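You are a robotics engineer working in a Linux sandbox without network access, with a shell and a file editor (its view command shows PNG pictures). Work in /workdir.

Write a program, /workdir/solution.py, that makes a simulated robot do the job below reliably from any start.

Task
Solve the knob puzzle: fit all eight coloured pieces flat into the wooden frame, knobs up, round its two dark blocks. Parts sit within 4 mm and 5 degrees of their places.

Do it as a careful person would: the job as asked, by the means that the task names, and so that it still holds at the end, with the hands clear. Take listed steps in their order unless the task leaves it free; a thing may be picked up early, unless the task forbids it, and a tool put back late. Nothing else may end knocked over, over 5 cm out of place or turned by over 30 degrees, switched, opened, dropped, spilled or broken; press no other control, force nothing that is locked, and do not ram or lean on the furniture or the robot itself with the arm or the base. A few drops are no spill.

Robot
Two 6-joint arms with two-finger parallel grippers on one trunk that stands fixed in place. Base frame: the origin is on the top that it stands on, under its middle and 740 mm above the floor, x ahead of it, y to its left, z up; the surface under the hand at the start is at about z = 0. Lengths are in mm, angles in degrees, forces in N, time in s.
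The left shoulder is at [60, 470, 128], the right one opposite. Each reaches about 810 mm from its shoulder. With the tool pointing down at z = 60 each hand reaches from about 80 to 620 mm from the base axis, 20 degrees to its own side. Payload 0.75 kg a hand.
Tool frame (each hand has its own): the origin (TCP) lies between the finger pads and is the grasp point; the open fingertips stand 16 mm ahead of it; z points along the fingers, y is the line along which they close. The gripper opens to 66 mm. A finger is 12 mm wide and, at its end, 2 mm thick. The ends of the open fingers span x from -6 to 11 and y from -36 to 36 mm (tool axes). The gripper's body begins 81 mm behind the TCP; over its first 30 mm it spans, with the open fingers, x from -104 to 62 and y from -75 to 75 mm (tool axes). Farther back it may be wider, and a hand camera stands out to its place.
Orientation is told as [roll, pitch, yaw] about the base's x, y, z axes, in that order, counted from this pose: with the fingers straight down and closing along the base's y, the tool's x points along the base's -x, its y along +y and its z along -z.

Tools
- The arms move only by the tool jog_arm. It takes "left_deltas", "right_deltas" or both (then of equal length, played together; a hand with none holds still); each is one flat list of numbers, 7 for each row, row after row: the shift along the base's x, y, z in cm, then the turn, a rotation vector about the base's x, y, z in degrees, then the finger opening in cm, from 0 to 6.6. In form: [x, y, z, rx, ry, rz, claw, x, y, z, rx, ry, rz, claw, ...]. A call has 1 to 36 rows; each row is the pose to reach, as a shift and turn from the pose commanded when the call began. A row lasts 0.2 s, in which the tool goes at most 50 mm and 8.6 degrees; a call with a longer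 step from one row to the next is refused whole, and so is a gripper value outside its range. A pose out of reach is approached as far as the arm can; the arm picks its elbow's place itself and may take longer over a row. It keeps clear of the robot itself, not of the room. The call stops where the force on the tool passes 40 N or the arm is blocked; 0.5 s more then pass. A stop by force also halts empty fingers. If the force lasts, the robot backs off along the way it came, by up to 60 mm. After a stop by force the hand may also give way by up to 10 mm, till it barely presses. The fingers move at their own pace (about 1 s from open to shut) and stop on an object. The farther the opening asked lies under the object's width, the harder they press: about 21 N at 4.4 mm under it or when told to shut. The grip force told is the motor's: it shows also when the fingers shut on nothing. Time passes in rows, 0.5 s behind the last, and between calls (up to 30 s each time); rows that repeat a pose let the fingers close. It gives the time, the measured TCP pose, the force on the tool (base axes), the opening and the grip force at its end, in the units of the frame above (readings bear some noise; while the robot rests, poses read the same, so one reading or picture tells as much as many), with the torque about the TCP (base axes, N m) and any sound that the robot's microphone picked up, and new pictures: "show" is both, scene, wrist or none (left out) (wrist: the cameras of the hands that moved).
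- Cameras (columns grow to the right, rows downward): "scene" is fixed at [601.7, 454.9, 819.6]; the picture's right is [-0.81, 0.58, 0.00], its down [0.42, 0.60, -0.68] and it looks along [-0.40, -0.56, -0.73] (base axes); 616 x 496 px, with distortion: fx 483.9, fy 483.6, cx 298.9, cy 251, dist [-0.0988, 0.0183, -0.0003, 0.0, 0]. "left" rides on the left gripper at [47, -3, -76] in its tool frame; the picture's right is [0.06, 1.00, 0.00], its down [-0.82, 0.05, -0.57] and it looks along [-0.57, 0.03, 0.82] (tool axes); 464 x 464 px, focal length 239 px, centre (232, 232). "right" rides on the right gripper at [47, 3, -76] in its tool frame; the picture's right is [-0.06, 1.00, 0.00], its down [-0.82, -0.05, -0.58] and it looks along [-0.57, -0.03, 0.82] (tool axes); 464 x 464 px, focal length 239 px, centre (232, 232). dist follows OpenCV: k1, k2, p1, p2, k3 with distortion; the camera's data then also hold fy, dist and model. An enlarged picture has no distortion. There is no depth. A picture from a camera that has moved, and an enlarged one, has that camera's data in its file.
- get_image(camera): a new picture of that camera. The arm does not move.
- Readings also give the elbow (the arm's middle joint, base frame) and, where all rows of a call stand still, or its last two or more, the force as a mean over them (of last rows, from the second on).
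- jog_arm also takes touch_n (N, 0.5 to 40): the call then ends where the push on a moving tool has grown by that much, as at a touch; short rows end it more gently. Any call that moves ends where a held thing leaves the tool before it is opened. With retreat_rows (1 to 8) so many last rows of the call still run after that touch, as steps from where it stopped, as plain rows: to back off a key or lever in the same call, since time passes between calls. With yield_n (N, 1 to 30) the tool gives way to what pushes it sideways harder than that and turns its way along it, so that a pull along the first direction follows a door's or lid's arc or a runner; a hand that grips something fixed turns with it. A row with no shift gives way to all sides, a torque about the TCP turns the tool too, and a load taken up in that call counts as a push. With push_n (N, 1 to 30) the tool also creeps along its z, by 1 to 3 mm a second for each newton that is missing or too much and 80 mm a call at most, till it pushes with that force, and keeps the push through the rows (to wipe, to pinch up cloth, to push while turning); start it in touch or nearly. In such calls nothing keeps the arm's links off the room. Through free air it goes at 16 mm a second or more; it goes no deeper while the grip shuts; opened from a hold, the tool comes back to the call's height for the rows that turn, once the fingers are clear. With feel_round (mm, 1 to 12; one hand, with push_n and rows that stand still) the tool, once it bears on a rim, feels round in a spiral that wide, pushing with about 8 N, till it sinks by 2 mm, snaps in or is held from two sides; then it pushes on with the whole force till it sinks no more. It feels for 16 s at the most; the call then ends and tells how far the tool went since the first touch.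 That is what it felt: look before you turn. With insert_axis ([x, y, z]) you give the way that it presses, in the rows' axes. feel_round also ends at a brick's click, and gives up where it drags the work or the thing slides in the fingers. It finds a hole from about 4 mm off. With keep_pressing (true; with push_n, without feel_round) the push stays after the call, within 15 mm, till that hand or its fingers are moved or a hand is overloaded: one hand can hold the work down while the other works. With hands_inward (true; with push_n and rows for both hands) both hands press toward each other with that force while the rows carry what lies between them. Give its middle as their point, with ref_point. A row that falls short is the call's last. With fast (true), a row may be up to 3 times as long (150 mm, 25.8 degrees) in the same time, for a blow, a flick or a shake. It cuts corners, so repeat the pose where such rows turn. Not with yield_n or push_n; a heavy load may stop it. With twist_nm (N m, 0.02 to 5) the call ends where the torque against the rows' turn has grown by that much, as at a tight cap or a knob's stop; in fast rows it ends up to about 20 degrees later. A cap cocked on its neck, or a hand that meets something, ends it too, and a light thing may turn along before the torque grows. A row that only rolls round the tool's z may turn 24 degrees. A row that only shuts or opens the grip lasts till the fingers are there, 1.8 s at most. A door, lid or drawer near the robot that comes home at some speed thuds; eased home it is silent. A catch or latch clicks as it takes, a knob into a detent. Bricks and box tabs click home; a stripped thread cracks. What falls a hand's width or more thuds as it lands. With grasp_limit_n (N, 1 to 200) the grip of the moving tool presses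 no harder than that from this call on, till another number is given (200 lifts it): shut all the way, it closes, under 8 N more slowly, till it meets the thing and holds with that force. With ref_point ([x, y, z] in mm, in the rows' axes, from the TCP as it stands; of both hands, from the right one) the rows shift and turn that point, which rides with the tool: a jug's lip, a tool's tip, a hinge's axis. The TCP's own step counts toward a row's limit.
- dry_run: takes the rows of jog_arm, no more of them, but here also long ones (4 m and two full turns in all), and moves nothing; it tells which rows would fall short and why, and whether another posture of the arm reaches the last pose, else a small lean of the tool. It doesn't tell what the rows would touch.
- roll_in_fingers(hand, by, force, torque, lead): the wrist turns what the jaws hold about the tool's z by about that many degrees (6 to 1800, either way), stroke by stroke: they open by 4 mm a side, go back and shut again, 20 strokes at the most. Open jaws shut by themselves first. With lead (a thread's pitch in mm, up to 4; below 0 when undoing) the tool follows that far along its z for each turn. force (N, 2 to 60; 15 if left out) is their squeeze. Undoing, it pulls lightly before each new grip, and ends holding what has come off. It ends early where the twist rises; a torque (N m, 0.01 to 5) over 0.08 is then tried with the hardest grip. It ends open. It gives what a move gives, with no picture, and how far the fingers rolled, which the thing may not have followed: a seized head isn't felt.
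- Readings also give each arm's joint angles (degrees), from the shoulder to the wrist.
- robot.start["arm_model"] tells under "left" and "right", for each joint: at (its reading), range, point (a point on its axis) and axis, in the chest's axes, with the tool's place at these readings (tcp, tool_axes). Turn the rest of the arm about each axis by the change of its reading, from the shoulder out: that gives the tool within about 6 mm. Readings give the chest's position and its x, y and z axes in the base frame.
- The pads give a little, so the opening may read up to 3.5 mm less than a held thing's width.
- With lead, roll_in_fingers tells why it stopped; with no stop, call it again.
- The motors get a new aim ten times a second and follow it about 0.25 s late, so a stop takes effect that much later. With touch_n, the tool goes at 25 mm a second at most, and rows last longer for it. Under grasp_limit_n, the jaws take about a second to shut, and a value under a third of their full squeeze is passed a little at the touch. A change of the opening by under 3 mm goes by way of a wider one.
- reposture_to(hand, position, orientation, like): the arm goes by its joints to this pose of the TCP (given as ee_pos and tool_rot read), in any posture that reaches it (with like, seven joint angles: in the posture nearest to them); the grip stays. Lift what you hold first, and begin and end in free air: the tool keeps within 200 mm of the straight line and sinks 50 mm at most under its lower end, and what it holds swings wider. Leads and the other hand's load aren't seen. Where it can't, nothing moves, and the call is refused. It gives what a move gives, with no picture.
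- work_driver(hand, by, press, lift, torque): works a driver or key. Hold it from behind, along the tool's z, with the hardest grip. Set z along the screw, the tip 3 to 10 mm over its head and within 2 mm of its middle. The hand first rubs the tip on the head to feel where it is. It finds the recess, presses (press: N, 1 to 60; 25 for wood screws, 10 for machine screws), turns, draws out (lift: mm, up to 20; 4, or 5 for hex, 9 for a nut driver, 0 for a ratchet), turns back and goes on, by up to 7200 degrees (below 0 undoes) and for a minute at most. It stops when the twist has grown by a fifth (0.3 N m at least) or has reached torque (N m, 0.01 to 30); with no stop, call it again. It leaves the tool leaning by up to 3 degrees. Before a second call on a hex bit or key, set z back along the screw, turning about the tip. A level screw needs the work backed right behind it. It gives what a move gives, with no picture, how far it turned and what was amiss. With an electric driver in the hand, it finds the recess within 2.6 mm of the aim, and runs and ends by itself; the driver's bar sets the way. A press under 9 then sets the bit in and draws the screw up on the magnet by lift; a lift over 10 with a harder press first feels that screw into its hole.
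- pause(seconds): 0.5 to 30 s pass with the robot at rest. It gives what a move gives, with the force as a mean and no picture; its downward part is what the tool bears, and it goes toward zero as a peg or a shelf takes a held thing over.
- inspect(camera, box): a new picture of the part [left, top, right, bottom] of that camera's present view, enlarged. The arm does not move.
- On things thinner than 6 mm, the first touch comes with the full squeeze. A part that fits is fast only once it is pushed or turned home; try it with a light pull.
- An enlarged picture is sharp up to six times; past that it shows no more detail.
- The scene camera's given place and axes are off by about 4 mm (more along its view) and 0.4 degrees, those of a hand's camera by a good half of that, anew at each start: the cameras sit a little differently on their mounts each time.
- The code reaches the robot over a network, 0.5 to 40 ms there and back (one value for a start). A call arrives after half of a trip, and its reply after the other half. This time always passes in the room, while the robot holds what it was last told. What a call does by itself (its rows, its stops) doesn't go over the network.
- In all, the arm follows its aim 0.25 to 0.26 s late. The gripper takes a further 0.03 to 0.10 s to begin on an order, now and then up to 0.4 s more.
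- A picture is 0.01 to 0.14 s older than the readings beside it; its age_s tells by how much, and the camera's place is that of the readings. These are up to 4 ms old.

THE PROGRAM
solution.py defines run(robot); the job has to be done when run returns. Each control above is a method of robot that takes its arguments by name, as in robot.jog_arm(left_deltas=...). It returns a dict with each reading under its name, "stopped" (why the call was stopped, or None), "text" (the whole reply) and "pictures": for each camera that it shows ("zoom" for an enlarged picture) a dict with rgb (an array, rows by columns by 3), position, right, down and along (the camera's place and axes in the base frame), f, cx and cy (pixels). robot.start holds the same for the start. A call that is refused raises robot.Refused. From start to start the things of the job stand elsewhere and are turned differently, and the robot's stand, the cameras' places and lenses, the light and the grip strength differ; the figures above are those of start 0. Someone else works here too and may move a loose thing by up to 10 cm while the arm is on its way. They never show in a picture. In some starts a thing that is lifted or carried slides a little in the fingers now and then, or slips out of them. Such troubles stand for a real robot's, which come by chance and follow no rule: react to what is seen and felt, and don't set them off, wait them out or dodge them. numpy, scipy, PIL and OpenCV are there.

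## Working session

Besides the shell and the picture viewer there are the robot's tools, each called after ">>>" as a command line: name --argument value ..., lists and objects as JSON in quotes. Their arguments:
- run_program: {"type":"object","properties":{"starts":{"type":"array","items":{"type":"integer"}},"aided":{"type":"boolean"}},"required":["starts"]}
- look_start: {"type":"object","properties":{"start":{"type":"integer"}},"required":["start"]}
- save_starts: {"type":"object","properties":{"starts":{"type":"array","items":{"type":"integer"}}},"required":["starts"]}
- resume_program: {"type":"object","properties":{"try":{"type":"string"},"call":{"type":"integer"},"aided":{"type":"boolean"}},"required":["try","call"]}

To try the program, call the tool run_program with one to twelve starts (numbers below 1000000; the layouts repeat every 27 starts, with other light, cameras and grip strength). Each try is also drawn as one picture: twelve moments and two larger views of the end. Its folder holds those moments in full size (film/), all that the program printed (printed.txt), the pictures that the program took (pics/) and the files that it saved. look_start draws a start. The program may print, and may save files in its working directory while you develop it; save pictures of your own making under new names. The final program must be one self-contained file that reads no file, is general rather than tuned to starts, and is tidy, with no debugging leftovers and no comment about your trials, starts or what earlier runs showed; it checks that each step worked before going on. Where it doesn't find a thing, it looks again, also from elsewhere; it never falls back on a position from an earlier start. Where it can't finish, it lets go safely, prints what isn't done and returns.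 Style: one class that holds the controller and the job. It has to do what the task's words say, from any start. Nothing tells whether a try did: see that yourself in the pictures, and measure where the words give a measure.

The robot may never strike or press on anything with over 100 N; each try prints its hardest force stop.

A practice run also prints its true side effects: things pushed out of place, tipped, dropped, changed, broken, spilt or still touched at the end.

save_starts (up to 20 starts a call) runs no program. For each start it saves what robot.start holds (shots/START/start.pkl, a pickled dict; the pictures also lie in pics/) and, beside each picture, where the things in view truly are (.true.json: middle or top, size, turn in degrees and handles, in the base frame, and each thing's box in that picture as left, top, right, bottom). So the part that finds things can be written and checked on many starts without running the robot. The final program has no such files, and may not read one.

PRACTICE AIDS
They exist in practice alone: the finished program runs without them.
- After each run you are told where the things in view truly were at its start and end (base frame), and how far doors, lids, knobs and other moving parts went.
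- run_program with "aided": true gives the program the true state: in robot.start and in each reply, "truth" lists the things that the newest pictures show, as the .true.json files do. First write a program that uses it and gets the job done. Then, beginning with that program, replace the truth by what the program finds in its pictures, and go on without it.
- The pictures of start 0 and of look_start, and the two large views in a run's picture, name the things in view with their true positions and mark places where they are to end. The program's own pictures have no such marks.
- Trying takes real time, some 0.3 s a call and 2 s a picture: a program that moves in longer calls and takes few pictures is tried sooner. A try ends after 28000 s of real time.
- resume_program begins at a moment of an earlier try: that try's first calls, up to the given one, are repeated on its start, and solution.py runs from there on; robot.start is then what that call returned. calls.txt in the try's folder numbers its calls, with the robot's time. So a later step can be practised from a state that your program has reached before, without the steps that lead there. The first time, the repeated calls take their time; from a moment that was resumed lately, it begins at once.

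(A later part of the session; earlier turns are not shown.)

```bash
cd /workdir && cat src/a_head.py src/b_models.py src/c_arm.py
```

```text
"""Fit the eight pieces of a knob puzzle into their wooden frame.

Lengths are in mm, angles in degrees, and poses are 4 x 4 matrices in the base frame.
A piece's origin lies in its underside below the knob, the frame's in the middle of its underside.
"""
import itertools
from types import SimpleNamespace

import cv2
import numpy as np
from numpy.linalg import inv, norm
from scipy.spatial.transform import Rotation

# The only tiling of the frame, seen from above. Capitals mark the cells that carry a knob.
TILING = """
    purple orange ORANGE orange blue   yellow yellow
    PURPLE purple orange blue   blue   YELLOW yellow
    purple white  orange BLUE   pink   pink   yellow
    purple WHITE  white  blue   block  PINK   pink
    green  block  white  white  red    pink   red
    green  green  GREEN  green  red    RED    red
"""
PIECES = ("red", "pink", "yellow", "blue", "orange", "purple", "white", "green")
CELL = 20.0
PIECE_HALF, PIECE_TOP, BEVEL = 9.5, 12.0, 1.5
KNOB_RADIUS, KNOB_TOP = 6.5, 32.0
FRAME_OUTER, FRAME_INNER = (85.7, 75.7), (70.6, 60.6)
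FRAME_FLOOR, FRAME_TOP, BLOCK_HALF = 10.0, 18.0, 9.6

# Hue, hue tolerance, least and greatest saturation, with the table's colour taken as grey.
TINTS = {
    "red": (2.4, 9, 0.45, 2), "orange": (20, 6, 0.63, 2), "yellow": (43, 7, 0.6, 2),
    "green": (123, 35, 0.22, 2), "blue": (214, 25, 0.25, 2), "purple": (276, 25, 0.22, 2),
    "pink": (343, 10, 0.35, 2), "frame": (29.5, 8, 0.28, 0.66),
}

SHOULDERS = {"left": np.array([60.0, 470.0, 128.0]), "right": np.array([60.0, -470.0, 128.0])}
UPPER_ARM, FOREARM, HAND_LENGTH, ELBOW_BEND = 305.9, 300.0, 200.0, 11.2
JOINT_LOW = np.array([-110, -95, 10, -100, 12, -170])
JOINT_HIGH = np.array([110, 66, 172, 100, 122, 170])
TOOL_DOWN = np.diag([-1.0, 1.0, -1.0, 1.0])
PAD_X, TIP_Z, TIP_CORNER = 3.0, 16.0, (7.9, 0.5)
WIDE, NARROW, SHUT = 6.6, 3.2, 0.0

# Outermost points of the gripper's body and of its two cameras, in tool axes.
HAND_POINTS = np.array([(x, side * y, z) for side in (-1, 1) for x, y, z in (
    (18, 75, -80), (-18, 75, -80), (18, 75, -104), (-18, 75, -104), (56, 15, -66), (64, 15, -85),
    (-60, 20, -110), (-100, 26, -96), (-118, 26, -120), (-100, 26, -145), (40, 35, -200), (-40, 35, -200))])
UPPER_ARM_POINTS = np.array([(-15, -35, 305), (-15, 35, 305)])

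HAND_ZOOM = (82, 0, 382, 300)
GRASP_YAWS, GRASP_LEANS = range(0, 360, 12), (0, 10, -10, 20, -20, 28, -28, 35, -35, 42, -42)

# Heights of a piece's underside over the table and over the frame's floor, and of the empty tool.
CARRY_HEIGHT, APPROACH, HOVER, TRAVEL_HEIGHT = 56.0, 48.0, 14.5, 105.0
PARKING = {"left": (240.0, 380.0, 240.0), "right": (300.0, -400.0, 260.0)}
ROUNDS = 30
LOOKOUTS = (("right", 330, -380), ("right", 250, -130), ("right", 450, -200), ("right", 250, -450), ("left", 260, 90))


def pose(position=(0, 0, 0), turn=(0, 0, 0)):
    """The pose with this position and this rotation vector."""
    result = np.eye(4)
    result[:3, :3] = cv2.Rodrigues(np.radians(np.array(turn, float)))[0]
    result[:3, 3] = position
    return result


def lying(x, y, yaw, z=0.0):
    return pose((x, y, z), (0, 0, yaw))


def raised(place, height):
    return pose((0, 0, height)) @ place


def turned(place, turn, about):
    """The pose after a turn about a point, both in the base frame."""
    return pose(about, turn) @ pose(-np.asarray(about, float)) @ place


def apply(place, points):
    return np.asarray(points, float) @ place[:3, :3].T + place[:3, 3]


def turn_of(place):
    return Rotation.from_matrix(place[:3, :3]).as_rotvec(degrees=True)


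def yaw_of(place):
    return np.degrees(np.arctan2(place[1, 0] - place[0, 1], place[0, 0] + place[1, 1]))


def tilt_of(place):
    return np.degrees(np.arccos(np.clip(place[2, 2], -1, 1)))


def levelled(place):
    return lying(*place[:2, 3], yaw_of(place), place[2, 3])


def wrap(angle):
    return (angle + 180) % 360 - 180


def ramp(value):
    """A soft step from 0 to 1 round zero."""
    return np.clip(value + 0.5, 0, 1)


class KnobPuzzle:
    """The arms' controller, the vision and the job. A step that fails raises RuntimeError."""

    def __init__(self, robot):
        self.robot = robot
        self.arms = {hand: self.new_arm(hand) for hand in SHOULDERS}
        self.read(robot.start)
        for hand, arm in self.arms.items():
            arm.aim = self.forward(hand, arm.joints + self.lead(hand, arm.joints, 0))
        self.models = {name: self.piece_model(name) for name in PIECES}
        self.models["frame"] = self.frame_model()
        self.table_colours = {}
        self.walls = {}
        self.extent = np.array([480.0, 570.0, 0.0])
        self.setbacks = []
        self.places = {}
        self.seated = {}

    # ------------------------------------------------------------------ shapes

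    @staticmethod
    def cells_of(word):
        """The middles, in the frame, of the tiling's cells that bear this word."""
        rows = [row.split() for row in TILING.strip().splitlines()]
        return [(CELL * (i - 3), CELL * (2.5 - j))
                for j, row in enumerate(rows) for i, entry in enumerate(row) if entry == word]

    @staticmethod
    def rectangle(middle, half, margin):
        """Points along the sides of a rectangle, short of its corners, and their outward normals."""
        points, normals = [], []
        for axis, sign in itertools.product((0, 1), (-1, 1)):
            normal, length = sign * np.eye(2)[axis], half[1 - axis] - margin
            for along in np.linspace(-length, length, int(length) + 1):
                points.append(middle + half[axis] * normal + along * np.eye(2)[1 - axis])
                normals.append(normal)
        return np.array(points), np.array(normals)

    def piece_model(self, name):
        """A piece as cells, as boxes that block the view, and as edges with their side's profile."""
        knob = self.cells_of(name.upper())[0]
        cells = np.array([knob] + self.cells_of(name)) - knob
        points, normals = [], []
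        for cell in cells:
            point, normal = self.rectangle(cell, (PIECE_HALF, PIECE_HALF), 2.0)
            outer = norm((cell + CELL * normal)[:, None] - cells, axis=2).min(1) > 1
            points.append(point[outer])
            normals.append(normal[outer])
        boxes = [[(*(np.minimum(a, b) - PIECE_HALF), 0), (*(np.maximum(a, b) + PIECE_HALF), PIECE_TOP - BEVEL / 2)]
                 for a, b in itertools.combinations(cells, 2) if norm(a - b) < CELL + 1]
        profile = np.array([(0, 0), (0, PIECE_TOP - BEVEL), (-BEVEL, PIECE_TOP)])
        return SimpleNamespace(
            cells=cells, boxes=np.array(boxes), knob=True, top=PIECE_TOP, slot=pose((*knob, FRAME_FLOOR)),
            middle=(cells.min(0) + cells.max(0)) / 2, radius=45.0,
            edges=[(name, np.vstack(points), np.vstack(normals), profile)])

    def frame_model(self):
        (ox, oy), (ix, iy), top = FRAME_OUTER, FRAME_INNER, FRAME_TOP - BEVEL / 2
        boxes = [[(-ox, -oy, 0), (-ix, oy, top)], [(ix, -oy, 0), (ox, oy, top)],
                 [(-ox, -oy, 0), (ox, -iy, top)], [(-ox, iy, 0), (ox, oy, top)]]
        edges = [("frame", *self.rectangle(np.zeros(2), FRAME_OUTER, 9),
                  np.array([(0, 0), (0, FRAME_TOP - 0.6), (-0.6, FRAME_TOP)]))]
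        for cell in np.array(self.cells_of("block")):
            boxes.append([(*(cell - BLOCK_HALF), FRAME_FLOOR), (*(cell + BLOCK_HALF), top)])
            edges.append(("block", *self.rectangle(cell, (BLOCK_HALF, BLOCK_HALF), 2.5),
                          np.array([(0, FRAME_FLOOR), (0, FRAME_TOP - BEVEL), (-BEVEL, FRAME_TOP)])))
        return SimpleNamespace(boxes=np.array(boxes), knob=False, top=FRAME_TOP, edges=edges,
                               middle=np.zeros(2), radius=112.0)

    # ------------------------------------------------------------------ arms

    @staticmethod
    def new_arm(hand):
        """An arm's state: lean and spin correct its readings, bias and drag its friction model."""
        side = 1 if hand == "right" else -1
        mount = pose((47, 2.8 * side, -76))
        mount[:3, :3] = Rotation.from_matrix(
            [[-0.06 * side, -0.817, -0.574], [0.998, -0.049 * side, -0.034 * side], [0, -0.575, 0.818]]).as_matrix()
        return SimpleNamespace(mount=mount, mount_known=False, lean=np.zeros(3), spin=0.0, tilt_doubt=3.0,
                               bias=np.zeros(6), drag=np.zeros(6), claw=WIDE, parked=False,
                               held=None, grip=None, origin=None)

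    @staticmethod
    def inverse(hand, tool):
        """The six joint angles at which the robot reads this tool pose."""
        x, y, z = tool[:3, 3] - HAND_LENGTH * tool[:3, 2] - SHOULDERS[hand]
        azimuth, out, span = np.arctan2(y, x), np.hypot(x, y), norm((x, y, z))
        upper = np.arctan2(z, out) + np.arccos(
            np.clip((UPPER_ARM ** 2 + span ** 2 - FOREARM ** 2) / (2 * UPPER_ARM * span), -1, 1))
        fore = np.arctan2(z - UPPER_ARM * np.sin(upper), out - UPPER_ARM * np.cos(upper))
        forearm = pose(turn=(0, 0, np.degrees(azimuth))) @ pose(turn=(0, -np.degrees(fore), 0))
        wrist = (forearm.T @ tool @ pose(turn=(0, -90, 0)))[:3, :3]
        angles = np.degrees([azimuth, np.pi / 2 - upper, upper - fore, np.arctan2(wrist[1, 0], -wrist[2, 0]),
                             np.arccos(np.clip(wrist[0, 0], -1, 1)), np.arctan2(wrist[0, 1], wrist[0, 2])])
        return angles + (0, -ELBOW_BEND, ELBOW_BEND, 0, 0, 0)

    @staticmethod
    def forward(hand, joints):
        """The tool pose that the robot reads at these joint angles."""
        return (pose(SHOULDERS[hand], (0, 0, joints[0])) @ pose(turn=(0, joints[1] + ELBOW_BEND - 90, 0))
                @ pose((UPPER_ARM, 0, 0), (0, joints[2] - ELBOW_BEND, 0)) @ pose(turn=(joints[3], 0, 0))
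                @ pose((FOREARM, 0, 0), (0, joints[4], 0)) @ pose(turn=(joints[5], 0, 0))
                @ pose((HAND_LENGTH, 0, 0), (0, 90, 0)))

    @staticmethod
    def heading(hand, position):
        """The direction from an arm's shoulder to a position."""
        return np.degrees(np.arctan2(*(position - SHOULDERS[hand])[1::-1]))

    def tool_for(self, hand, joints):
        """The tool's true pose at these joint angles: the wrist leans and spins against its readings."""
        arm, tool = self.arms[hand], self.forward(hand, joints)
        lean = apply(lying(0, 0, self.heading(hand, tool[:3, 3])), arm.lean)
        return turned(tool, lean, tool[:3, 3]) @ lying(0, 0, arm.spin)

    def joints_for(self, hand, tool):
        arm = self.arms[hand]
        lean = apply(lying(0, 0, self.heading(hand, tool[:3, 3])), arm.lean)
        return self.inverse(hand, turned(tool, -lean, tool[:3, 3]) @ lying(0, 0, -arm.spin))

    def read(self, reply):
        for hand, arm in self.arms.items():
            if hand + "_ee_pos" in reply:
                tool = pose(reply[hand + "_ee_pos"])
                tool[:3, :3] = Rotation.from_euler("xyz", reply[hand + "_tool_rot"], degrees=True).as_matrix()
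                arm.joints = self.inverse(hand, tool @ TOOL_DOWN)
                arm.opening, arm.angles = reply[hand + "_opening"], reply[hand + "_joint angles"]

    def tool(self, hand):
        return self.tool_for(hand, self.arms[hand].joints)

    def rows(self, hand, aims):
        """Commanded poses as the flat list that jog_arm takes."""
        arm, rows, last = self.arms[hand], [], np.zeros(3)
        for aim in aims:
            turn = turn_of(aim @ inv(arm.aim))
            last = min(turn, turn * (1 - 360 / max(norm(turn), 1e-9)) if norm(last) > 90 else turn,
                       key=lambda option: norm(option - last))
            rows += [*(aim - arm.aim)[:3, 3] / 10, *last, arm.claw]
        return [float(value) for value in rows]

    def send(self, hand, aims):
        """Command these poses one after the other, in rows that are short enough."""
        arm, steps = self.arms[hand], []
        for start, end in zip([arm.aim] + aims, aims):
            shift, turn = (end - start)[:3, 3], turn_of(end @ inv(start))
            count = int(max(norm(shift) / 48, norm(turn) / 8.4)) + 1
            steps += [pose(shift * part) @ turned(start, turn * part, start[:3, 3])
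                      for part in np.arange(1, count + 1) / count]
        while steps:
            count = 1
            while count < min(len(steps), 36) and norm(turn_of(steps[count] @ inv(arm.aim))) < 165:
                count += 1
            reply = self.robot.jog_arm(**{hand + "_deltas": self.rows(hand, steps[:count])})
            self.read(reply)
            arm.aim, steps = steps[count - 1], steps[count:]
            if reply["stopped"]:
                arm.aim = self.forward(hand, arm.joints)
                raise RuntimeError(f"the {hand} arm was stopped: {reply['stopped']}")

    def anchor(self, hand):
        """Command the present aim outright, so that the robot's aim and this program's agree."""
        arm = self.arms[hand]
        angles = Rotation.from_matrix((arm.aim @ TOOL_DOWN)[:3, :3]).as_euler("xyz", degrees=True)
        self.read(self.robot.reposture_to(hand=hand, position=arm.aim[:3, 3].tolist(), orientation=angles.tolist(),
                                          like=list(arm.angles)))
        arm.bias[:] = 0

    def lead(self, hand, joints, way):
        """How far the command must lead the joints to move them one way (1, -1) or to hold them (0)."""
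        arm, stretch = self.arms[hand], np.sin(np.radians(joints[1] + ELBOW_BEND))
        sag = np.array([0, -0.68 - 0.72 * stretch, -0.6, 0, 0, 0])
        friction = np.array([0.27, 0.45 + 0.45 * max(stretch, 0), 0.38 - 0.16 * stretch, 0.1, 0.12, 0.23])
        return sag + arm.bias + way * friction * (1 + arm.drag)

    def follow(self, hand, path, learn=True):
        """Lead the joints along a path against their friction, and learn from where they stop."""
        arm = self.arms[hand]
        ways = np.clip(np.diff(np.vstack([arm.joints, path]), axis=0) * len(path) / 0.05, -1, 1)
        aims = [self.forward(hand, joints + self.lead(hand, joints, way)) for joints, way in zip(path, ways)]
        goal, way = path[-1], ways[-1]
        rest, arm.parked = self.lead(hand, goal, 0), False
        self.send(hand, aims + aims[-1:] * 2 + [self.forward(hand, goal + rest)])
        if learn:
            miss = np.clip(goal - arm.joints, -0.6, 0.6)
            friction = (self.lead(hand, goal, 1) - rest) / (1 + arm.drag)
            arm.bias += np.array([0.2, 0.45, 0.25, 0.15, 0.2, 0.2]) * miss
            arm.drag = np.clip(arm.drag + 0.12 * miss * way / friction, -0.7, 1.5)

    def set_claw(self, hand, claw):
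        arm = self.arms[hand]
        arm.claw = claw
        self.send(hand, [arm.aim] * 2)

    def leg(self, hand, start, end, step, arc=False):
        """Poses from start to end, straight or round the shoulder, turning as the wrist's range allows."""
        first, last = self.joints_for(hand, start), self.joints_for(hand, end)
        spin = (last - first) @ (1, 0, 0, 0, 0, -1)
        spin += wrap(yaw_of(end @ inv(start)) - spin)
        swing = turn_of(pose(turn=(0, 0, -spin)) @ end @ inv(start))
        shift = (end - start)[:3, 3]
        count = int(1.5 * max(norm(shift) / step, np.hypot(spin, norm(swing)) / 7)) + 1
        a, b = (complex(*(place[:3, 3] - SHOULDERS[hand])[:2]) for place in (start, end))
        poses = []
        for part in (1 - np.cos(np.pi * np.arange(1, count + 1) / count)) / 2:
            place = pose(turn=(0, 0, spin * part)) @ pose(turn=swing * part) @ start
            place[:3, 3] = start[:3, 3] + shift * part
            if arc:
                point = a * (b / a) ** part
                place[:2, 3] = SHOULDERS[hand][:2] + (point.real, point.imag)
            poses.append(place)
        return poses

    def move(self, hand, goal, step=12.0, learn=True):
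        """Go straight to a pose."""
        self.follow(hand, [self.joints_for(hand, place) for place in self.leg(hand, self.tool(hand), goal, step)], learn)

    def error(self, hand, goal, point):
        """The shift of a point of the tool, and the turn, that are missing to the goal."""
        tool = self.tool(hand)
        return np.r_[apply(goal, point) - apply(tool, point), turn_of(goal @ inv(tool))]

    def trim(self, hand, goal, point, learn=True):
        """Correct a small error with as few joints as will do, since each one that slips adds scatter."""
        joints, error = self.arms[hand].joints, self.error(hand, goal, point)
        for free, axes in (([3, 4, 5], [0, 1, 5]), ([1, 3, 4, 5], [0, 1, 2, 5])):
            nudges = np.eye(6)[free]
            effect = np.array([self.error(hand, self.tool_for(hand, joints + nudge), point) for nudge in nudges]).T
            change = np.linalg.solve(effect[axes], error[axes])
            left = error - effect @ change
            if abs(left[2]) < 1 and norm(left[3:5]) < 1.4 and abs(change).max() < 3:
                return self.follow(hand, [joints + np.where(abs(change) > 0.07, change, 0) @ nudges], learn)
        self.move(hand, goal, learn=learn)

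    def settle(self, hand, goal, point, tolerance):
        """Bring a point of the tool to within about the tolerance of its goal, in plan and in yaw."""
        for slack in tolerance * np.linspace(1, 2, 10):
            error = self.error(hand, goal, point)
            if norm(error[:2]) < slack and abs(error[5]) < slack and norm(error[2:5] / (1 + slack)) < 1:
                return
            self.trim(hand, goal, point)
```

```bash
cd /workdir && cat src/d_vision.py
```

```text
    # ------------------------------------------------------------------ pictures

    def view(self, camera, box=None):
        """A new picture, or an enlarged part, with the camera's pose and with the table's colour made grey."""
        if camera in self.arms:
            self.read(self.robot.pause(seconds=0.5))
        if box is None:
            picture = self.robot.get_image(camera=camera)["pictures"][camera]
        else:
            picture = self.robot.inspect(camera=camera, box=[int(edge) for edge in box])["pictures"]["zoom"]
        return self.as_view(camera, picture)

    def as_view(self, camera, picture):
        image = np.array(picture["rgb"], np.float32)
        view = SimpleNamespace(camera=camera, size=np.array(image.shape[1::-1]), arm=self.arms.get(camera),
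                               focal=np.array([picture["f"], picture.get("fy", picture["f"])]),
                               centre=np.array([picture["cx"], picture["cy"]]) - 0.5)
        if picture.get("dist") is not None:
            lens = np.array([[view.focal[0], 0, view.centre[0]], [0, view.focal[1], view.centre[1]], [0, 0, 1]])
            image = cv2.undistort(image, lens, np.array(picture["dist"], float))
        if view.arm:
            view.pose, view.opening = self.tool(camera) @ view.arm.mount, view.arm.opening
        else:
            view.pose = pose(picture["position"])
            view.pose[:3, :3] = Rotation.from_matrix(
                np.array([picture["right"], picture["down"], picture["along"]], float).T).as_matrix()
        view.image = image
        if camera not in self.table_colours:
            colours, seen = self.from_above(view, np.arange(100, 620, 5), np.arange(-560, 150, 5), 0)
            colours = colours[seen & (colours.min(2) > 0.65 * colours.max(2))]
            bright = colours.sum(1) > 0.55 * np.percentile(colours.sum(1), 80)
            self.table_colours[camera] = np.median(colours[bright], axis=0)
        view.image = image / self.table_colours[camera]
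        return view

    def zoom(self, view, place, model):
        """An enlarged picture of a thing that lies at about this place in the view."""
        ring = [(*(model.middle + (model.radius + 14) * np.array([np.cos(a), np.sin(a)])), model.top)
                for a in np.arange(12) * np.pi / 6]
        pixels = self.project(view, apply(place, ring))
        low = np.clip(pixels.min(0), 0, view.size - 40)
        return self.view(view.camera, [*low, *np.clip(pixels.max(0), low + 40, view.size)])

    @staticmethod
    def project(view, points):
        local = apply(inv(view.pose), points)
        return local[:, :2] / np.maximum(local[:, 2:], 1) * view.focal + view.centre

    @staticmethod
    def at_fingertips(view, pixels):
        """Where the rays through these pixels cross the plane of the fingertips, in tool axes."""
        mount = view.arm.mount
        rays = np.c_[(pixels - view.centre) / view.focal, np.ones(len(pixels))] @ mount[:3, :3].T
        return mount[:3, 3] + rays * (TIP_Z - mount[2, 3]) / np.maximum(rays[:, 2:], 0.05)

    def in_sight(self, view, pixels, border=0):
        """Which pixels lie in the picture and beside the fingers."""
        inside = (pixels >= border).all(1) & (pixels <= view.size - 1 - border).all(1)
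        if view.arm:
            x, y, _ = self.at_fingertips(view, pixels).T
            aside = abs(y) - view.opening / 2
            inside &= (x > TIP_CORNER[0] + 3 - 0.28 * aside) | ((aside < -2) & (x > -150))
        return inside

    def from_above(self, view, xs, ys, height):
        """The picture laid onto a level grid, and which of the grid's points it shows."""
        x, y = np.meshgrid(xs, ys)
        pixels = self.project(view, np.c_[x.ravel(), y.ravel(), np.full(x.size, height)])
        grid = pixels.astype(np.float32).reshape(*x.shape, 2)
        return cv2.remap(view.image, grid, None, cv2.INTER_LINEAR), self.in_sight(view, pixels).reshape(x.shape)

    @staticmethod
    def likeness(kind, colours):
        """How much these colours look like a surface of this kind, from 0 to 1."""
        hue, saturation, value = np.moveaxis(cv2.cvtColor(np.float32(colours), cv2.COLOR_RGB2HSV), 2, 0)
        red, green, blue = np.moveaxis(colours + 0.01, 2, 0)
        if kind == "white":
            return (ramp((0.25 - saturation) / 0.08) * ramp((red / blue - 1.075) / 0.05)
                    * ramp((red / green - 1) / 0.04) * ramp((value - 0.55) / 0.2))
        if kind == "block":
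            return ramp(-np.log(value + 0.05))
        middle, spread, palest, deepest = TINTS[kind]
        return (ramp((spread - abs(wrap(hue - middle))) / (0.6 * spread)) * ramp((value - 0.17) / 0.1)
                * ramp((saturation - palest) / 0.14) * ramp((deepest - saturation) / 0.14))

    def find_mount(self, view):
        """Correct the hand camera's place by the corners of the open fingertips in its picture."""
        arm, rays, corners = view.arm, [], []
        brightness = cv2.resize(view.image.max(2), None, fx=3, fy=3, interpolation=cv2.INTER_CUBIC)
        dark = cv2.morphologyEx(np.uint8(brightness < 0.48), cv2.MORPH_OPEN, np.ones((3, 3)))
        labels = cv2.connectedComponents(dark)[1]
        for side in (-1, 1):
            corner = np.array([TIP_CORNER[0], side * (view.opening / 2 + TIP_CORNER[1]), TIP_Z])
            u, v = 3 * self.project(view, apply(self.tool(view.camera), [corner + (-2, 8 * side, -21)]))[0]
            pixels = (np.argwhere((labels == labels[int(v), int(u)]) & (dark > 0))[:, ::-1] - 1) / 3
            points = self.at_fingertips(view, pixels)
            points = points[norm(points - corner, axis=1) < 14]
            if not len(points):
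                return
            reach = points @ (1, -0.8 * side, 0)
            ray = points[reach > reach.max() - 0.2].mean(0) - arm.mount[:3, 3]
            rays.append(np.eye(3) - np.outer(ray, ray) / (ray @ ray))
            corners.append(rays[-1] @ corner)
        position, misfit = np.linalg.lstsq(np.vstack(rays), np.concatenate(corners), rcond=None)[:2]
        if misfit.sum() < 1 and norm(position - arm.mount[:3, 3]) < 8:
            arm.mount[:3, 3], arm.mount_known = position, True
            view.pose = self.tool(view.camera) @ arm.mount

    def find_walls(self, view):
        """Find the walls ahead and to the right by the shaded line at their foot."""
        far = np.arange(560, 860, 2)
        for axis, xs, ys in ((0, far, np.arange(-560, 100, 4)), (1, np.arange(200, 600, 4), -far)):
            colours, seen = self.from_above(view, xs, ys, 0)
            shade = np.where(seen, np.log(colours.mean(2) + 0.01), np.nan)
            shade = shade.T if axis else shade
            dip = np.ma.masked_invalid((shade[:, :-12] + shade[:, 12:]) / 2 - shade[:, 6:-6])
            depth = np.ma.median(dip, axis=0).filled(0) * (dip.count(0) > 12)
            if depth.max() > 0.05:
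                self.walls.setdefault(axis, far[6 + depth.argmax()])

    # ------------------------------------------------------------------ finding things

    def footprint(self, name, points):
        """The weight with which these points of a thing's own plane speak for it (1) or against it (below 0)."""
        def within(cells):
            return (abs(points[..., None, :] - np.reshape(cells, (-1, 2))).max(-1) < CELL / 2).any(-1)

        if name != "frame":
            return np.float32(within(self.models[name].cells))
        filled = [cell + self.models[piece].slot[:2, 3] for piece in self.seated for cell in self.models[piece].cells]
        return np.float32((abs(points) < FRAME_OUTER).all(-1) - 3 * within(self.cells_of("block")) - within(filled))

    def search(self, view, name, around, radius, height=0.0, yaw_gap=25):
        """The three flat poses within the radius whose outline best matches the thing's colour in the view."""
        model, pitch = self.models[name], 3.0 if name == "frame" else 2.0
        own = np.arange(-model.radius - 16, model.radius + 16.1, pitch)
        span = np.arange(own[0] - radius, own[-1] + radius, pitch)
        colours, seen = self.from_above(view, around[0] + span, around[1] + span, height + model.top / 2)
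        likeness = self.likeness(name, colours)
        seen &= (colours.max(2) > 0.42) | (likeness > 0.5) | (name == "frame")
        evidence = np.float32((2 * likeness - 1) * seen)
        eye = view.pose[:3, 3] - (*around[:2], height)
        grid, slant = np.stack(np.meshgrid(own, own), -1), eye[:2] / eye[2] * model.top / 2
        yaws, scores = np.arange(0, 360, 8), []
        for yaw in yaws:
            axes = lying(0, 0, yaw)[:2, :2]
            weights = sum(self.footprint(name, (grid + side * slant) @ axes + model.middle) for side in (-1, 1))
            weights = np.clip(weights, -2, 1)
            weights -= 0.6 * (cv2.dilate(weights, np.ones((9, 9))) > 0) * (weights == 0)
            scores.append(cv2.matchTemplate(evidence, np.float32(weights / abs(weights).sum()), cv2.TM_CCORR))
        scores, best = np.array(scores), []
        while len(best) < 3 and scores.max() > 0.08:
            turn, row, column = np.unravel_index(scores.argmax(), scores.shape)
            middle = around[:2] + pitch * np.array([column, row]) - radius
            best.append(lying(*middle, yaws[turn], height) @ pose((*-model.middle, 0)))
            scores[abs(wrap(yaws - yaws[turn])) <= yaw_gap,
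                   max(0, row - 25):row + 25, max(0, column - 25):column + 25] = -1
        return best

    @staticmethod
    def hidden(boxes, knob, place, eye, points, reach=0.995):
        """Which lines of sight from the eye to these points cut the boxes or the knob of a thing at this place."""
        back = inv(place)
        origin = apply(back, eye)
        rays = apply(back, points) - origin + 1e-9
        times = (boxes[None] - origin) / rays[:, None, None]
        enter, leave = times.min(2).max(2), times.max(2).min(2)
        cut = ((enter < leave) & (enter < reach)).any(1)
        if knob:
            limits = np.sort((np.array([PIECE_TOP, KNOB_TOP]) - origin[2]) / rays[:, 2:], axis=1)
            time = np.clip(-(rays[:, :2] @ origin[:2]) / (rays[:, :2] ** 2).sum(1), *limits.T)
            cut |= (norm(origin[:2] + time[:, None] * rays[:, :2], axis=1) < KNOB_RADIUS + 1) & (time < reach)
        return cut

    def outline(self, view, name, place, others):
        """The visible outline of a thing, or of the frame with its pieces: kinds, points, pixels, normals, scales.

        The sides of a piece that is sunk in the frame are too dark to be seen, so there its top alone counts.
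        """
        parts = {name: place}
        if name == "frame":
            parts.update({piece: place @ seat for piece, seat in self.seated.items()})
        eye, found, things = view.pose[:3, 3], [], {**others, **parts}
        for part, where in parts.items():
            model, origin = self.models[part], apply(inv(where), eye)
            sunk = model.knob and "frame" in things and (
                abs(apply(inv(things["frame"]), where[:3, 3])) < (*FRAME_INNER, FRAME_TOP - 2)).all()
            for kind, feet, normals, profile in model.edges:
                kind, profile = (kind + " top", profile[1:]) if sunk else (kind, profile)
                facing = ((origin[:2] - feet) * normals).sum(1, keepdims=True)
                corner = profile[((profile[:, 0] - facing) / (origin[2] - profile[:, 1])).argmax(1)]
                points = apply(where, np.c_[feet + normals * corner[:, :1], corner[:, 1]])
                outward = normals @ where[:3, :2].T
                inside, outside = points - 1.2 * outward, points + (0.3 if model.knob else 3) * outward
                pixels = self.project(view, points)
                clear = (self.in_sight(view, pixels, 6)
                         & ~self.hidden(model.boxes, model.knob, where, eye, points + 1.2 * outward, 1 if sunk else 9)
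                         & ~self.hidden(model.boxes[:0], model.knob, where, eye, inside))
                for other, there in things.items():
                    if other != part and clear.any():
                        cut = self.hidden(self.models[other].boxes, other != "frame", there, eye,
                                          np.vstack([inside, outside]))
                        clear &= ~cut.reshape(2, -1).any(0)
                along = self.project(view, points + np.cross(where[:3, 2], outward)) - pixels
                across = along[:, ::-1] * (-1, 1) / (norm(along, axis=1, keepdims=True) + 1e-9)
                scale = ((self.project(view, points + outward) - pixels) * across).sum(1)
                columns = (np.full(len(points), kind), apply(inv(place), points), pixels,
                           across * np.sign(scale)[:, None], abs(scale))
                found.append([column[clear] for column in columns])
        return [np.concatenate(column) for column in zip(*found)]

    def find_edges(self, view, kind, pixels, normals, reach):
        """How far along their normals the edges lie from these pixels, and which were found."""
        offsets = np.arange(-reach - 4, reach + 4.1, 0.5)
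        colours = 0
        for aside in (-1.5, 0, 1.5):
            grid = (pixels + aside * normals[:, ::-1] * (-1, 1))[:, None] + offsets[:, None] * normals[:, None]
            colours += cv2.remap(view.image, np.float32(grid), None, cv2.INTER_LINEAR,
                                 borderMode=cv2.BORDER_REPLICATE) / 3
        step = np.clip(np.arange(3, -3.1, -0.5), -1, 1)[None] / 5.5
        likeness, value = self.likeness(kind.split()[0], colours), colours.max(2)
        if kind.endswith("top"):
            likeness *= ramp((value / ((likeness * value).max(1, keepdims=True) + 0.01) - 0.48) / 0.3)
        strength = cv2.filter2D(likeness, -1, step, borderType=cv2.BORDER_REPLICATE)
        if kind == "block":
            strength *= 2.5 * self.likeness("frame", np.roll(colours, -6, 1))
        rows = np.arange(len(pixels))
        index = 8 + (strength * np.exp(-0.35 * (offsets / reach) ** 2))[:, 8:-8].argmax(1)
        found = strength[rows, index] > 0.35
        if kind.endswith("top"):
            window = likeness[rows[:, None], index[:, None] + np.arange(-4, 5)]
            return offsets[index] + window.sum(1) / (window.max(1) + 1e-6) / 2 - 2.25, found
        for _ in range(2):
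            window = colours[rows[:, None], index[:, None] + np.arange(-5, 6)]
            window -= window[:, -1:].copy()
            share = (window * window[:, :1]).sum((1, 2)) / ((window[:, 0] ** 2).sum(1) + 1e-6)
            edge = offsets[index] + share / 2 - 2.75
            index = np.clip(index + np.clip(np.round(2 * (edge - offsets[index])), -2, 2).astype(int),
                            5, len(offsets) - 6)
        return edge, found & (abs(edge - offsets[index]) < 1.5)

    @staticmethod
    def sensitivity(view, place, points, normals):
        """How these outline points move along their normals in the picture as the thing shifts and turns."""
        seen = inv(view.pose) @ place
        local = apply(seen, points)
        slope = np.c_[normals, -(normals * local[:, :2]).sum(1) / local[:, 2]] * view.focal[0] / local[:, 2:]
        slope = slope @ seen[:3, :3]
        return np.c_[slope, np.radians(np.cross(points, slope))]

    def fit(self, view, name, guess, doubt, others=None, reaches=(6, 4, 2.5, 1.5, 1)):
        """Fit a thing's outline to the view, from a guess with this doubt in each of its six axes."""
        place, prior = guess, np.diag(1 / np.square(np.array(doubt, float)))
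        for reach in reaches:
            kinds, points, pixels, normals, scale = self.outline(view, name, place, others or {})
            if len(points) < 8:
                return SimpleNamespace(place=guess, share=0.0, count=0, score=0.0, doubt=np.array(doubt))
            unit, edges, found = np.median(scale), np.zeros(len(points)), np.zeros(len(points), bool)
            for kind in set(kinds):
                some = kinds == kind
                edges[some], found[some] = self.find_edges(view, kind, pixels[some], normals[some],
                                                           max(2, round(reach * unit)))
            targets = pixels + edges[:, None] * normals
            for round_ in range(5):
                misses = ((targets - self.project(view, apply(place, points))) * normals).sum(1)
                slopes = self.sensitivity(view, place, points, normals)
                width = max(0.6, 0.2 * unit, reach * unit / 2 ** (round_ + 1))
                weights = found / (1 + (misses / width) ** 2) ** 2 / max(1.2, 0.5 * unit) ** 2
                drift = inv(guess) @ place
                system = slopes.T @ (slopes * weights[:, None]) + prior
                change = np.linalg.solve(
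                    system, slopes.T @ (weights * misses) - prior @ np.r_[drift[:3, 3], turn_of(drift)])
                place = place @ pose(change[:3], change[3:])
        misfit = np.where(found, abs(misses) / max(1, 0.4 * unit), 9)
        return SimpleNamespace(place=place, share=(misfit < 1).mean(), count=(misfit < 1).sum(),
                               score=np.exp(-misfit ** 2).sum(), doubt=np.sqrt(np.diag(inv(system))))

    def refit(self, view, name, guess, doubt, others=None):
        """Fit a piece near a guess, or freely tilted and raised where that matches the view clearly better."""
        near = self.fit(view, name, guess, doubt, others)
        free = self.fit(view, name, guess, np.maximum(doubt, (6, 6, 8, 8, 8, 10)), others, (10, 6, 4, 2.5, 1.5, 1))
        return free if free.score > 1.2 * near.score else near

    def locate(self, view, name, around, radius, heights=(0,), others=None):
        """The best fit of a thing that lies within the radius of a point, or None."""
        tilt = view.arm.tilt_doubt if view.arm else 0.4
        doubt = (20, 20, 8 if view.arm else 1, tilt, tilt, 10)
        fit = self.fit if name == "frame" else self.refit
        fits = [fit(view, name, guess, doubt, others)
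                for height in heights for guess in self.search(view, name, around, radius, height)]
        best = max(fits, key=lambda fit: fit.share * fit.score, default=None)
        return best if best and best.share > 0.55 and best.count > (80 if name == "frame" else 25) else None
```

```bash
cd /workdir && cat src/e_plan.py
```

```text
    # ------------------------------------------------------------------ planning

    def middle_of(self, name):
        return apply(self.places[name], (*self.models[name].middle, 0))

    def on_frame(self, name):
        """Whether a loose piece may lie on the frame or in it."""
        local = apply(inv(self.places["frame"]), self.middle_of(name))
        return (abs(local[:2]) < np.add(FRAME_OUTER, 20)).all()

    def wall(self, axis):
        """How far the room surely extends ahead (axis 0) or to the right (axis 1)."""
        return max(self.walls.get(axis, 0) - 20, self.extent[axis])

    def clearance(self, hand, tool):
        """The least distance from the arm to the walls, the robot's fixed parts, the things and the next workplace."""
        points, joints = apply(tool, HAND_POINTS), self.joints_for(hand, tool)
        x, y, z = points.T
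        gaps = [self.wall(0) - x, self.wall(1) + y, np.hypot(x + 10, y) - np.where(z < 110, 55, 30),
                norm(points[:, :2] - SHOULDERS[hand][:2], axis=1) - 50, z - np.where(y > 60, 35, 12),
                np.maximum(400 - x, self.extent[2] + 120 - y)]
        for name in self.places:
            aside = norm(points[:, :2] - self.middle_of(name)[:2], axis=1) - self.models[name].radius
            gaps.append(np.maximum(aside, z - (40 if name == "frame" else KNOB_TOP)))
        upper_arm = apply(pose(SHOULDERS[hand], (0, 0, joints[0])) @ pose(turn=(0, joints[1], 0)), UPPER_ARM_POINTS)
        return min(np.min(gaps), self.wall(1) + 5 + upper_arm[:, 1].min())

    def strain(self, hand, tool):
        """How awkward a pose is for an arm: 0 is at ease, infinite is out of bounds."""
        joints = self.joints_for(hand, tool)
        span = norm(tool[:3, 3] - HAND_LENGTH * tool[:3, 2] - SHOULDERS[hand])
        room = min((joints - JOINT_LOW).min(), (JOINT_HIGH - joints).min())
        if span > 599 or room < 0:
            return np.inf
        clear = self.clearance(hand, tool)
        if clear < 5:
            return np.inf
        return max(0, span - 555) / 25 + max(0, 10 - room) / 12 + max(0, 40 - clear) / 15

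    def reachable(self, hand, tools):
        """Whether the robot itself finds a path through these poses free."""
        picked = tools[::-1][::len(tools) // 30 + 1][::-1]
        rows = self.rows(hand, [self.forward(hand, self.joints_for(hand, tool)) for tool in picked])
        return "fall short" not in self.robot.dry_run(**{hand + "_deltas": rows})["text"]

    def routes(self, hand, start, goal, step):
        """Paths between two raised poses: straight, round the shoulder, or turning where there is room."""
        yield self.leg(hand, start, goal, step)
        yield self.leg(hand, start, goal, step, arc=True)
        for x, y in ((360, 200), (280, 250), (400, 330)):
            hub = np.array([x, -y if hand == "right" else y - 120, max(start[2, 3], goal[2, 3])])
            stops = [start, self.swung(hand, start, hub), self.swung(hand, goal, hub), goal]
            yield [tool for a, b in zip(stops, stops[1:]) for tool in self.leg(hand, a, b, step)]

    def swung(self, hand, place, position):
        """The pose moved to a position and turned along with the arm's direction."""
        turn = self.heading(hand, position) - self.heading(hand, place[:3, 3])
        return pose(position, (0, 0, turn)) @ pose(-place[:3, 3]) @ place

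    def travel(self, hand, goal):
        """Go to a raised pose by the easiest free route."""
        arm, start = self.arms[hand], self.tool(hand)
        options = []
        for path in self.routes(hand, start, goal, 28 if arm.held else 40):
            joints = np.array([self.joints_for(hand, tool) for tool in path])
            outside = np.maximum(JOINT_LOW - joints, joints - JOINT_HIGH).max()
            cramped = 40 - min(self.clearance(hand, tool) for tool in path)
            cost = max(0, cramped) + 10 * max(0, outside - 3) + len(path) / 10
            options.append((cost, path, joints))
        for _, path, joints in sorted(options, key=lambda option: option[0]):
            if self.reachable(hand, path):
                return self.follow(hand, joints)
        raise RuntimeError(f"the {hand} hand has no free route")

    @staticmethod
    def grasp_pose(yaw, lean):
        """The tool's pose on a piece: pads on the knob, fingertips just above the piece's top."""
        height = PIECE_TOP + 4 + 7 * np.cos(np.radians(lean)) + 5 * abs(np.sin(np.radians(lean)))
        return pose((0, 0, height), (0, 0, yaw)) @ pose(turn=(0, lean, 0)) @ TOOL_DOWN @ pose((-PAD_X, 0, 7 - TIP_Z))

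    def blur(self, name, yaw):
        """How loosely the hand camera would see a piece against its slot when it is held at this yaw."""
        arm, slot = self.arms["right"], self.models[name].slot
        others = {"frame": np.eye(4), name: raised(slot, HOVER), **self.seated}
        view = SimpleNamespace(arm=arm, opening=2 * KNOB_RADIUS, pose=others[name] @ self.grasp_pose(yaw, 0) @ arm.mount,
                               size=np.array([464, 464]), focal=np.full(2, 240.0), centre=np.full(2, 232.0))
        variance = 0
        for thing, origin in (("frame", slot[:3, 3]), (name, np.zeros(3))):
            _, points, _, normals, _ = self.outline(view, thing, others[thing], others)
            slopes = self.sensitivity(view, others[thing] @ pose(origin), points - origin, normals)
            spread = np.diag(inv(slopes.T @ slopes + np.diag([0.2, 0.2, 0.5, 4, 4, 0.5])))
            variance += spread @ (1, 1, 0, 0, 0, 0.5)
        return np.sqrt(variance)

    @staticmethod
    def lookout(tool):
        return tool @ pose((0, 0, -75))

    def effort(self, hand, place, grasp):
        """How awkward it is to take or leave a piece at this place with this grasp."""
        tool, worst = place @ grasp, 0
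        for stop in (tool, raised(tool, CARRY_HEIGHT), self.lookout(tool)):
            if np.isfinite(worst):
                worst = max(worst, self.strain(hand, stop))
        return 2 * worst

    def dislike(self, name, hand, yaw, lean):
        """The cost of a grasp for its lean, and for being like one that has failed."""
        failures = sum(other[:2] == (name, hand) and abs(wrap(other[2] - yaw)) < 40 for other in self.setbacks)
        return abs(lean) / (16 if lean > 0 else 10) + 1.5 * failures

    def insertions(self, name):
        """The grasps with which the right hand can put a piece into its slot, easiest first: cost, yaw, lean."""
        slot, options = self.places["frame"] @ self.models[name].slot, []
        for yaw in GRASP_YAWS:
            costs = {lean: self.effort("right", slot, self.grasp_pose(yaw, lean)) for lean in GRASP_LEANS}
            if np.isfinite(min(costs.values())):
                blur = min(4.0, 3 * self.blur(name, yaw))
                options += [(cost + blur + 1.5 * self.dislike(name, "right", yaw, lean), yaw, lean)
                            for lean, cost in costs.items() if np.isfinite(cost)]
        if not options:
            raise RuntimeError(f"the {name} piece's slot is out of reach")
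        return sorted(options)

    def plan_grasp(self, name):
        """The best hand and grasp for a piece, and whether the piece can then go straight into the frame."""
        place, insertions = self.places[name], self.insertions(name)
        options = [(cost, "right", yaw, lean, True) for cost, yaw, lean in insertions]
        options += [(insertions[0][0] + (5 if hand == "right" else 6) + self.dislike(name, hand, yaw, lean),
                     hand, yaw, lean, False)
                    for hand, yaw, lean in itertools.product(self.arms, GRASP_YAWS, GRASP_LEANS)]
        options = sorted((cost + self.effort(hand, place, self.grasp_pose(yaw, lean)), hand, yaw, lean, direct)
                         for cost, hand, yaw, lean, direct in options)
        for cost, hand, yaw, lean, direct in options[:25]:
            grasp = self.grasp_pose(yaw, lean)
            self.park("left" if hand == "right" else "right")
            route = self.leg(hand, self.tool(hand), self.lookout(place @ grasp), 60, arc=True)
            if np.isfinite(cost) and self.reachable(hand, route + [place @ grasp]):
                return SimpleNamespace(hand=hand, yaw=yaw, grasp=grasp, direct=direct, cost=cost)
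        raise RuntimeError(f"the {name} piece is out of reach")

    def free_spot(self, hand):
        """A place on the bare table for the held piece, from which the right hand best takes it to its slot."""
        arm, model = self.arms[hand], self.models[self.arms[hand].held]
        now, spots = self.tool(hand) @ arm.grip, []
        for x, y in itertools.product(range(130, int(self.wall(0)) - 60, 20),
                                      range(int(min(40, self.extent[2])), 60 - int(self.wall(1)), -20)):
            middle, out = np.array([x, y, 0.0]), norm((x, y) - SHOULDERS["right"][:2])
            gap = min(norm(middle - self.middle_of(other)) - self.models[other].radius for other in self.places)
            if gap > model.radius + 12 and out > 180:
                spot = levelled(self.swung(hand, now, middle))
                cost = (max(0, 100 - gap) / 25 + max(0, out - 500, 280 - out) / 25 + norm(middle - now[:3, 3]) / 300
                        + max(0, x + 170 - self.wall(0), 170 - y - self.wall(1)) / 25)
                spots.append((cost + min(12, self.effort(hand, spot @ pose((*-model.middle, 0)), inv(arm.grip))),
                              cost, spot))
        insertions, options = self.insertions(arm.held)[:12], []
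        for _, cost, spot in sorted(spots, key=lambda option: option[0])[:12]:
            for turn in range(-180, 180, 20):
                place = spot @ lying(0, 0, turn) @ pose((*-model.middle, 0))
                total = cost + abs(turn) / 200 + self.effort(hand, place, inv(arm.grip))
                if np.isfinite(total):
                    onward = min(more + self.effort("right", place, self.grasp_pose(yaw, lean))
                                 for more, yaw, lean in insertions)
                    options.append((total + min(onward, insertions[0][0] + 7), place))
        if not options:
            raise RuntimeError("there is no free spot on the table")
        return min(options, key=lambda option: option[0])[1]
```

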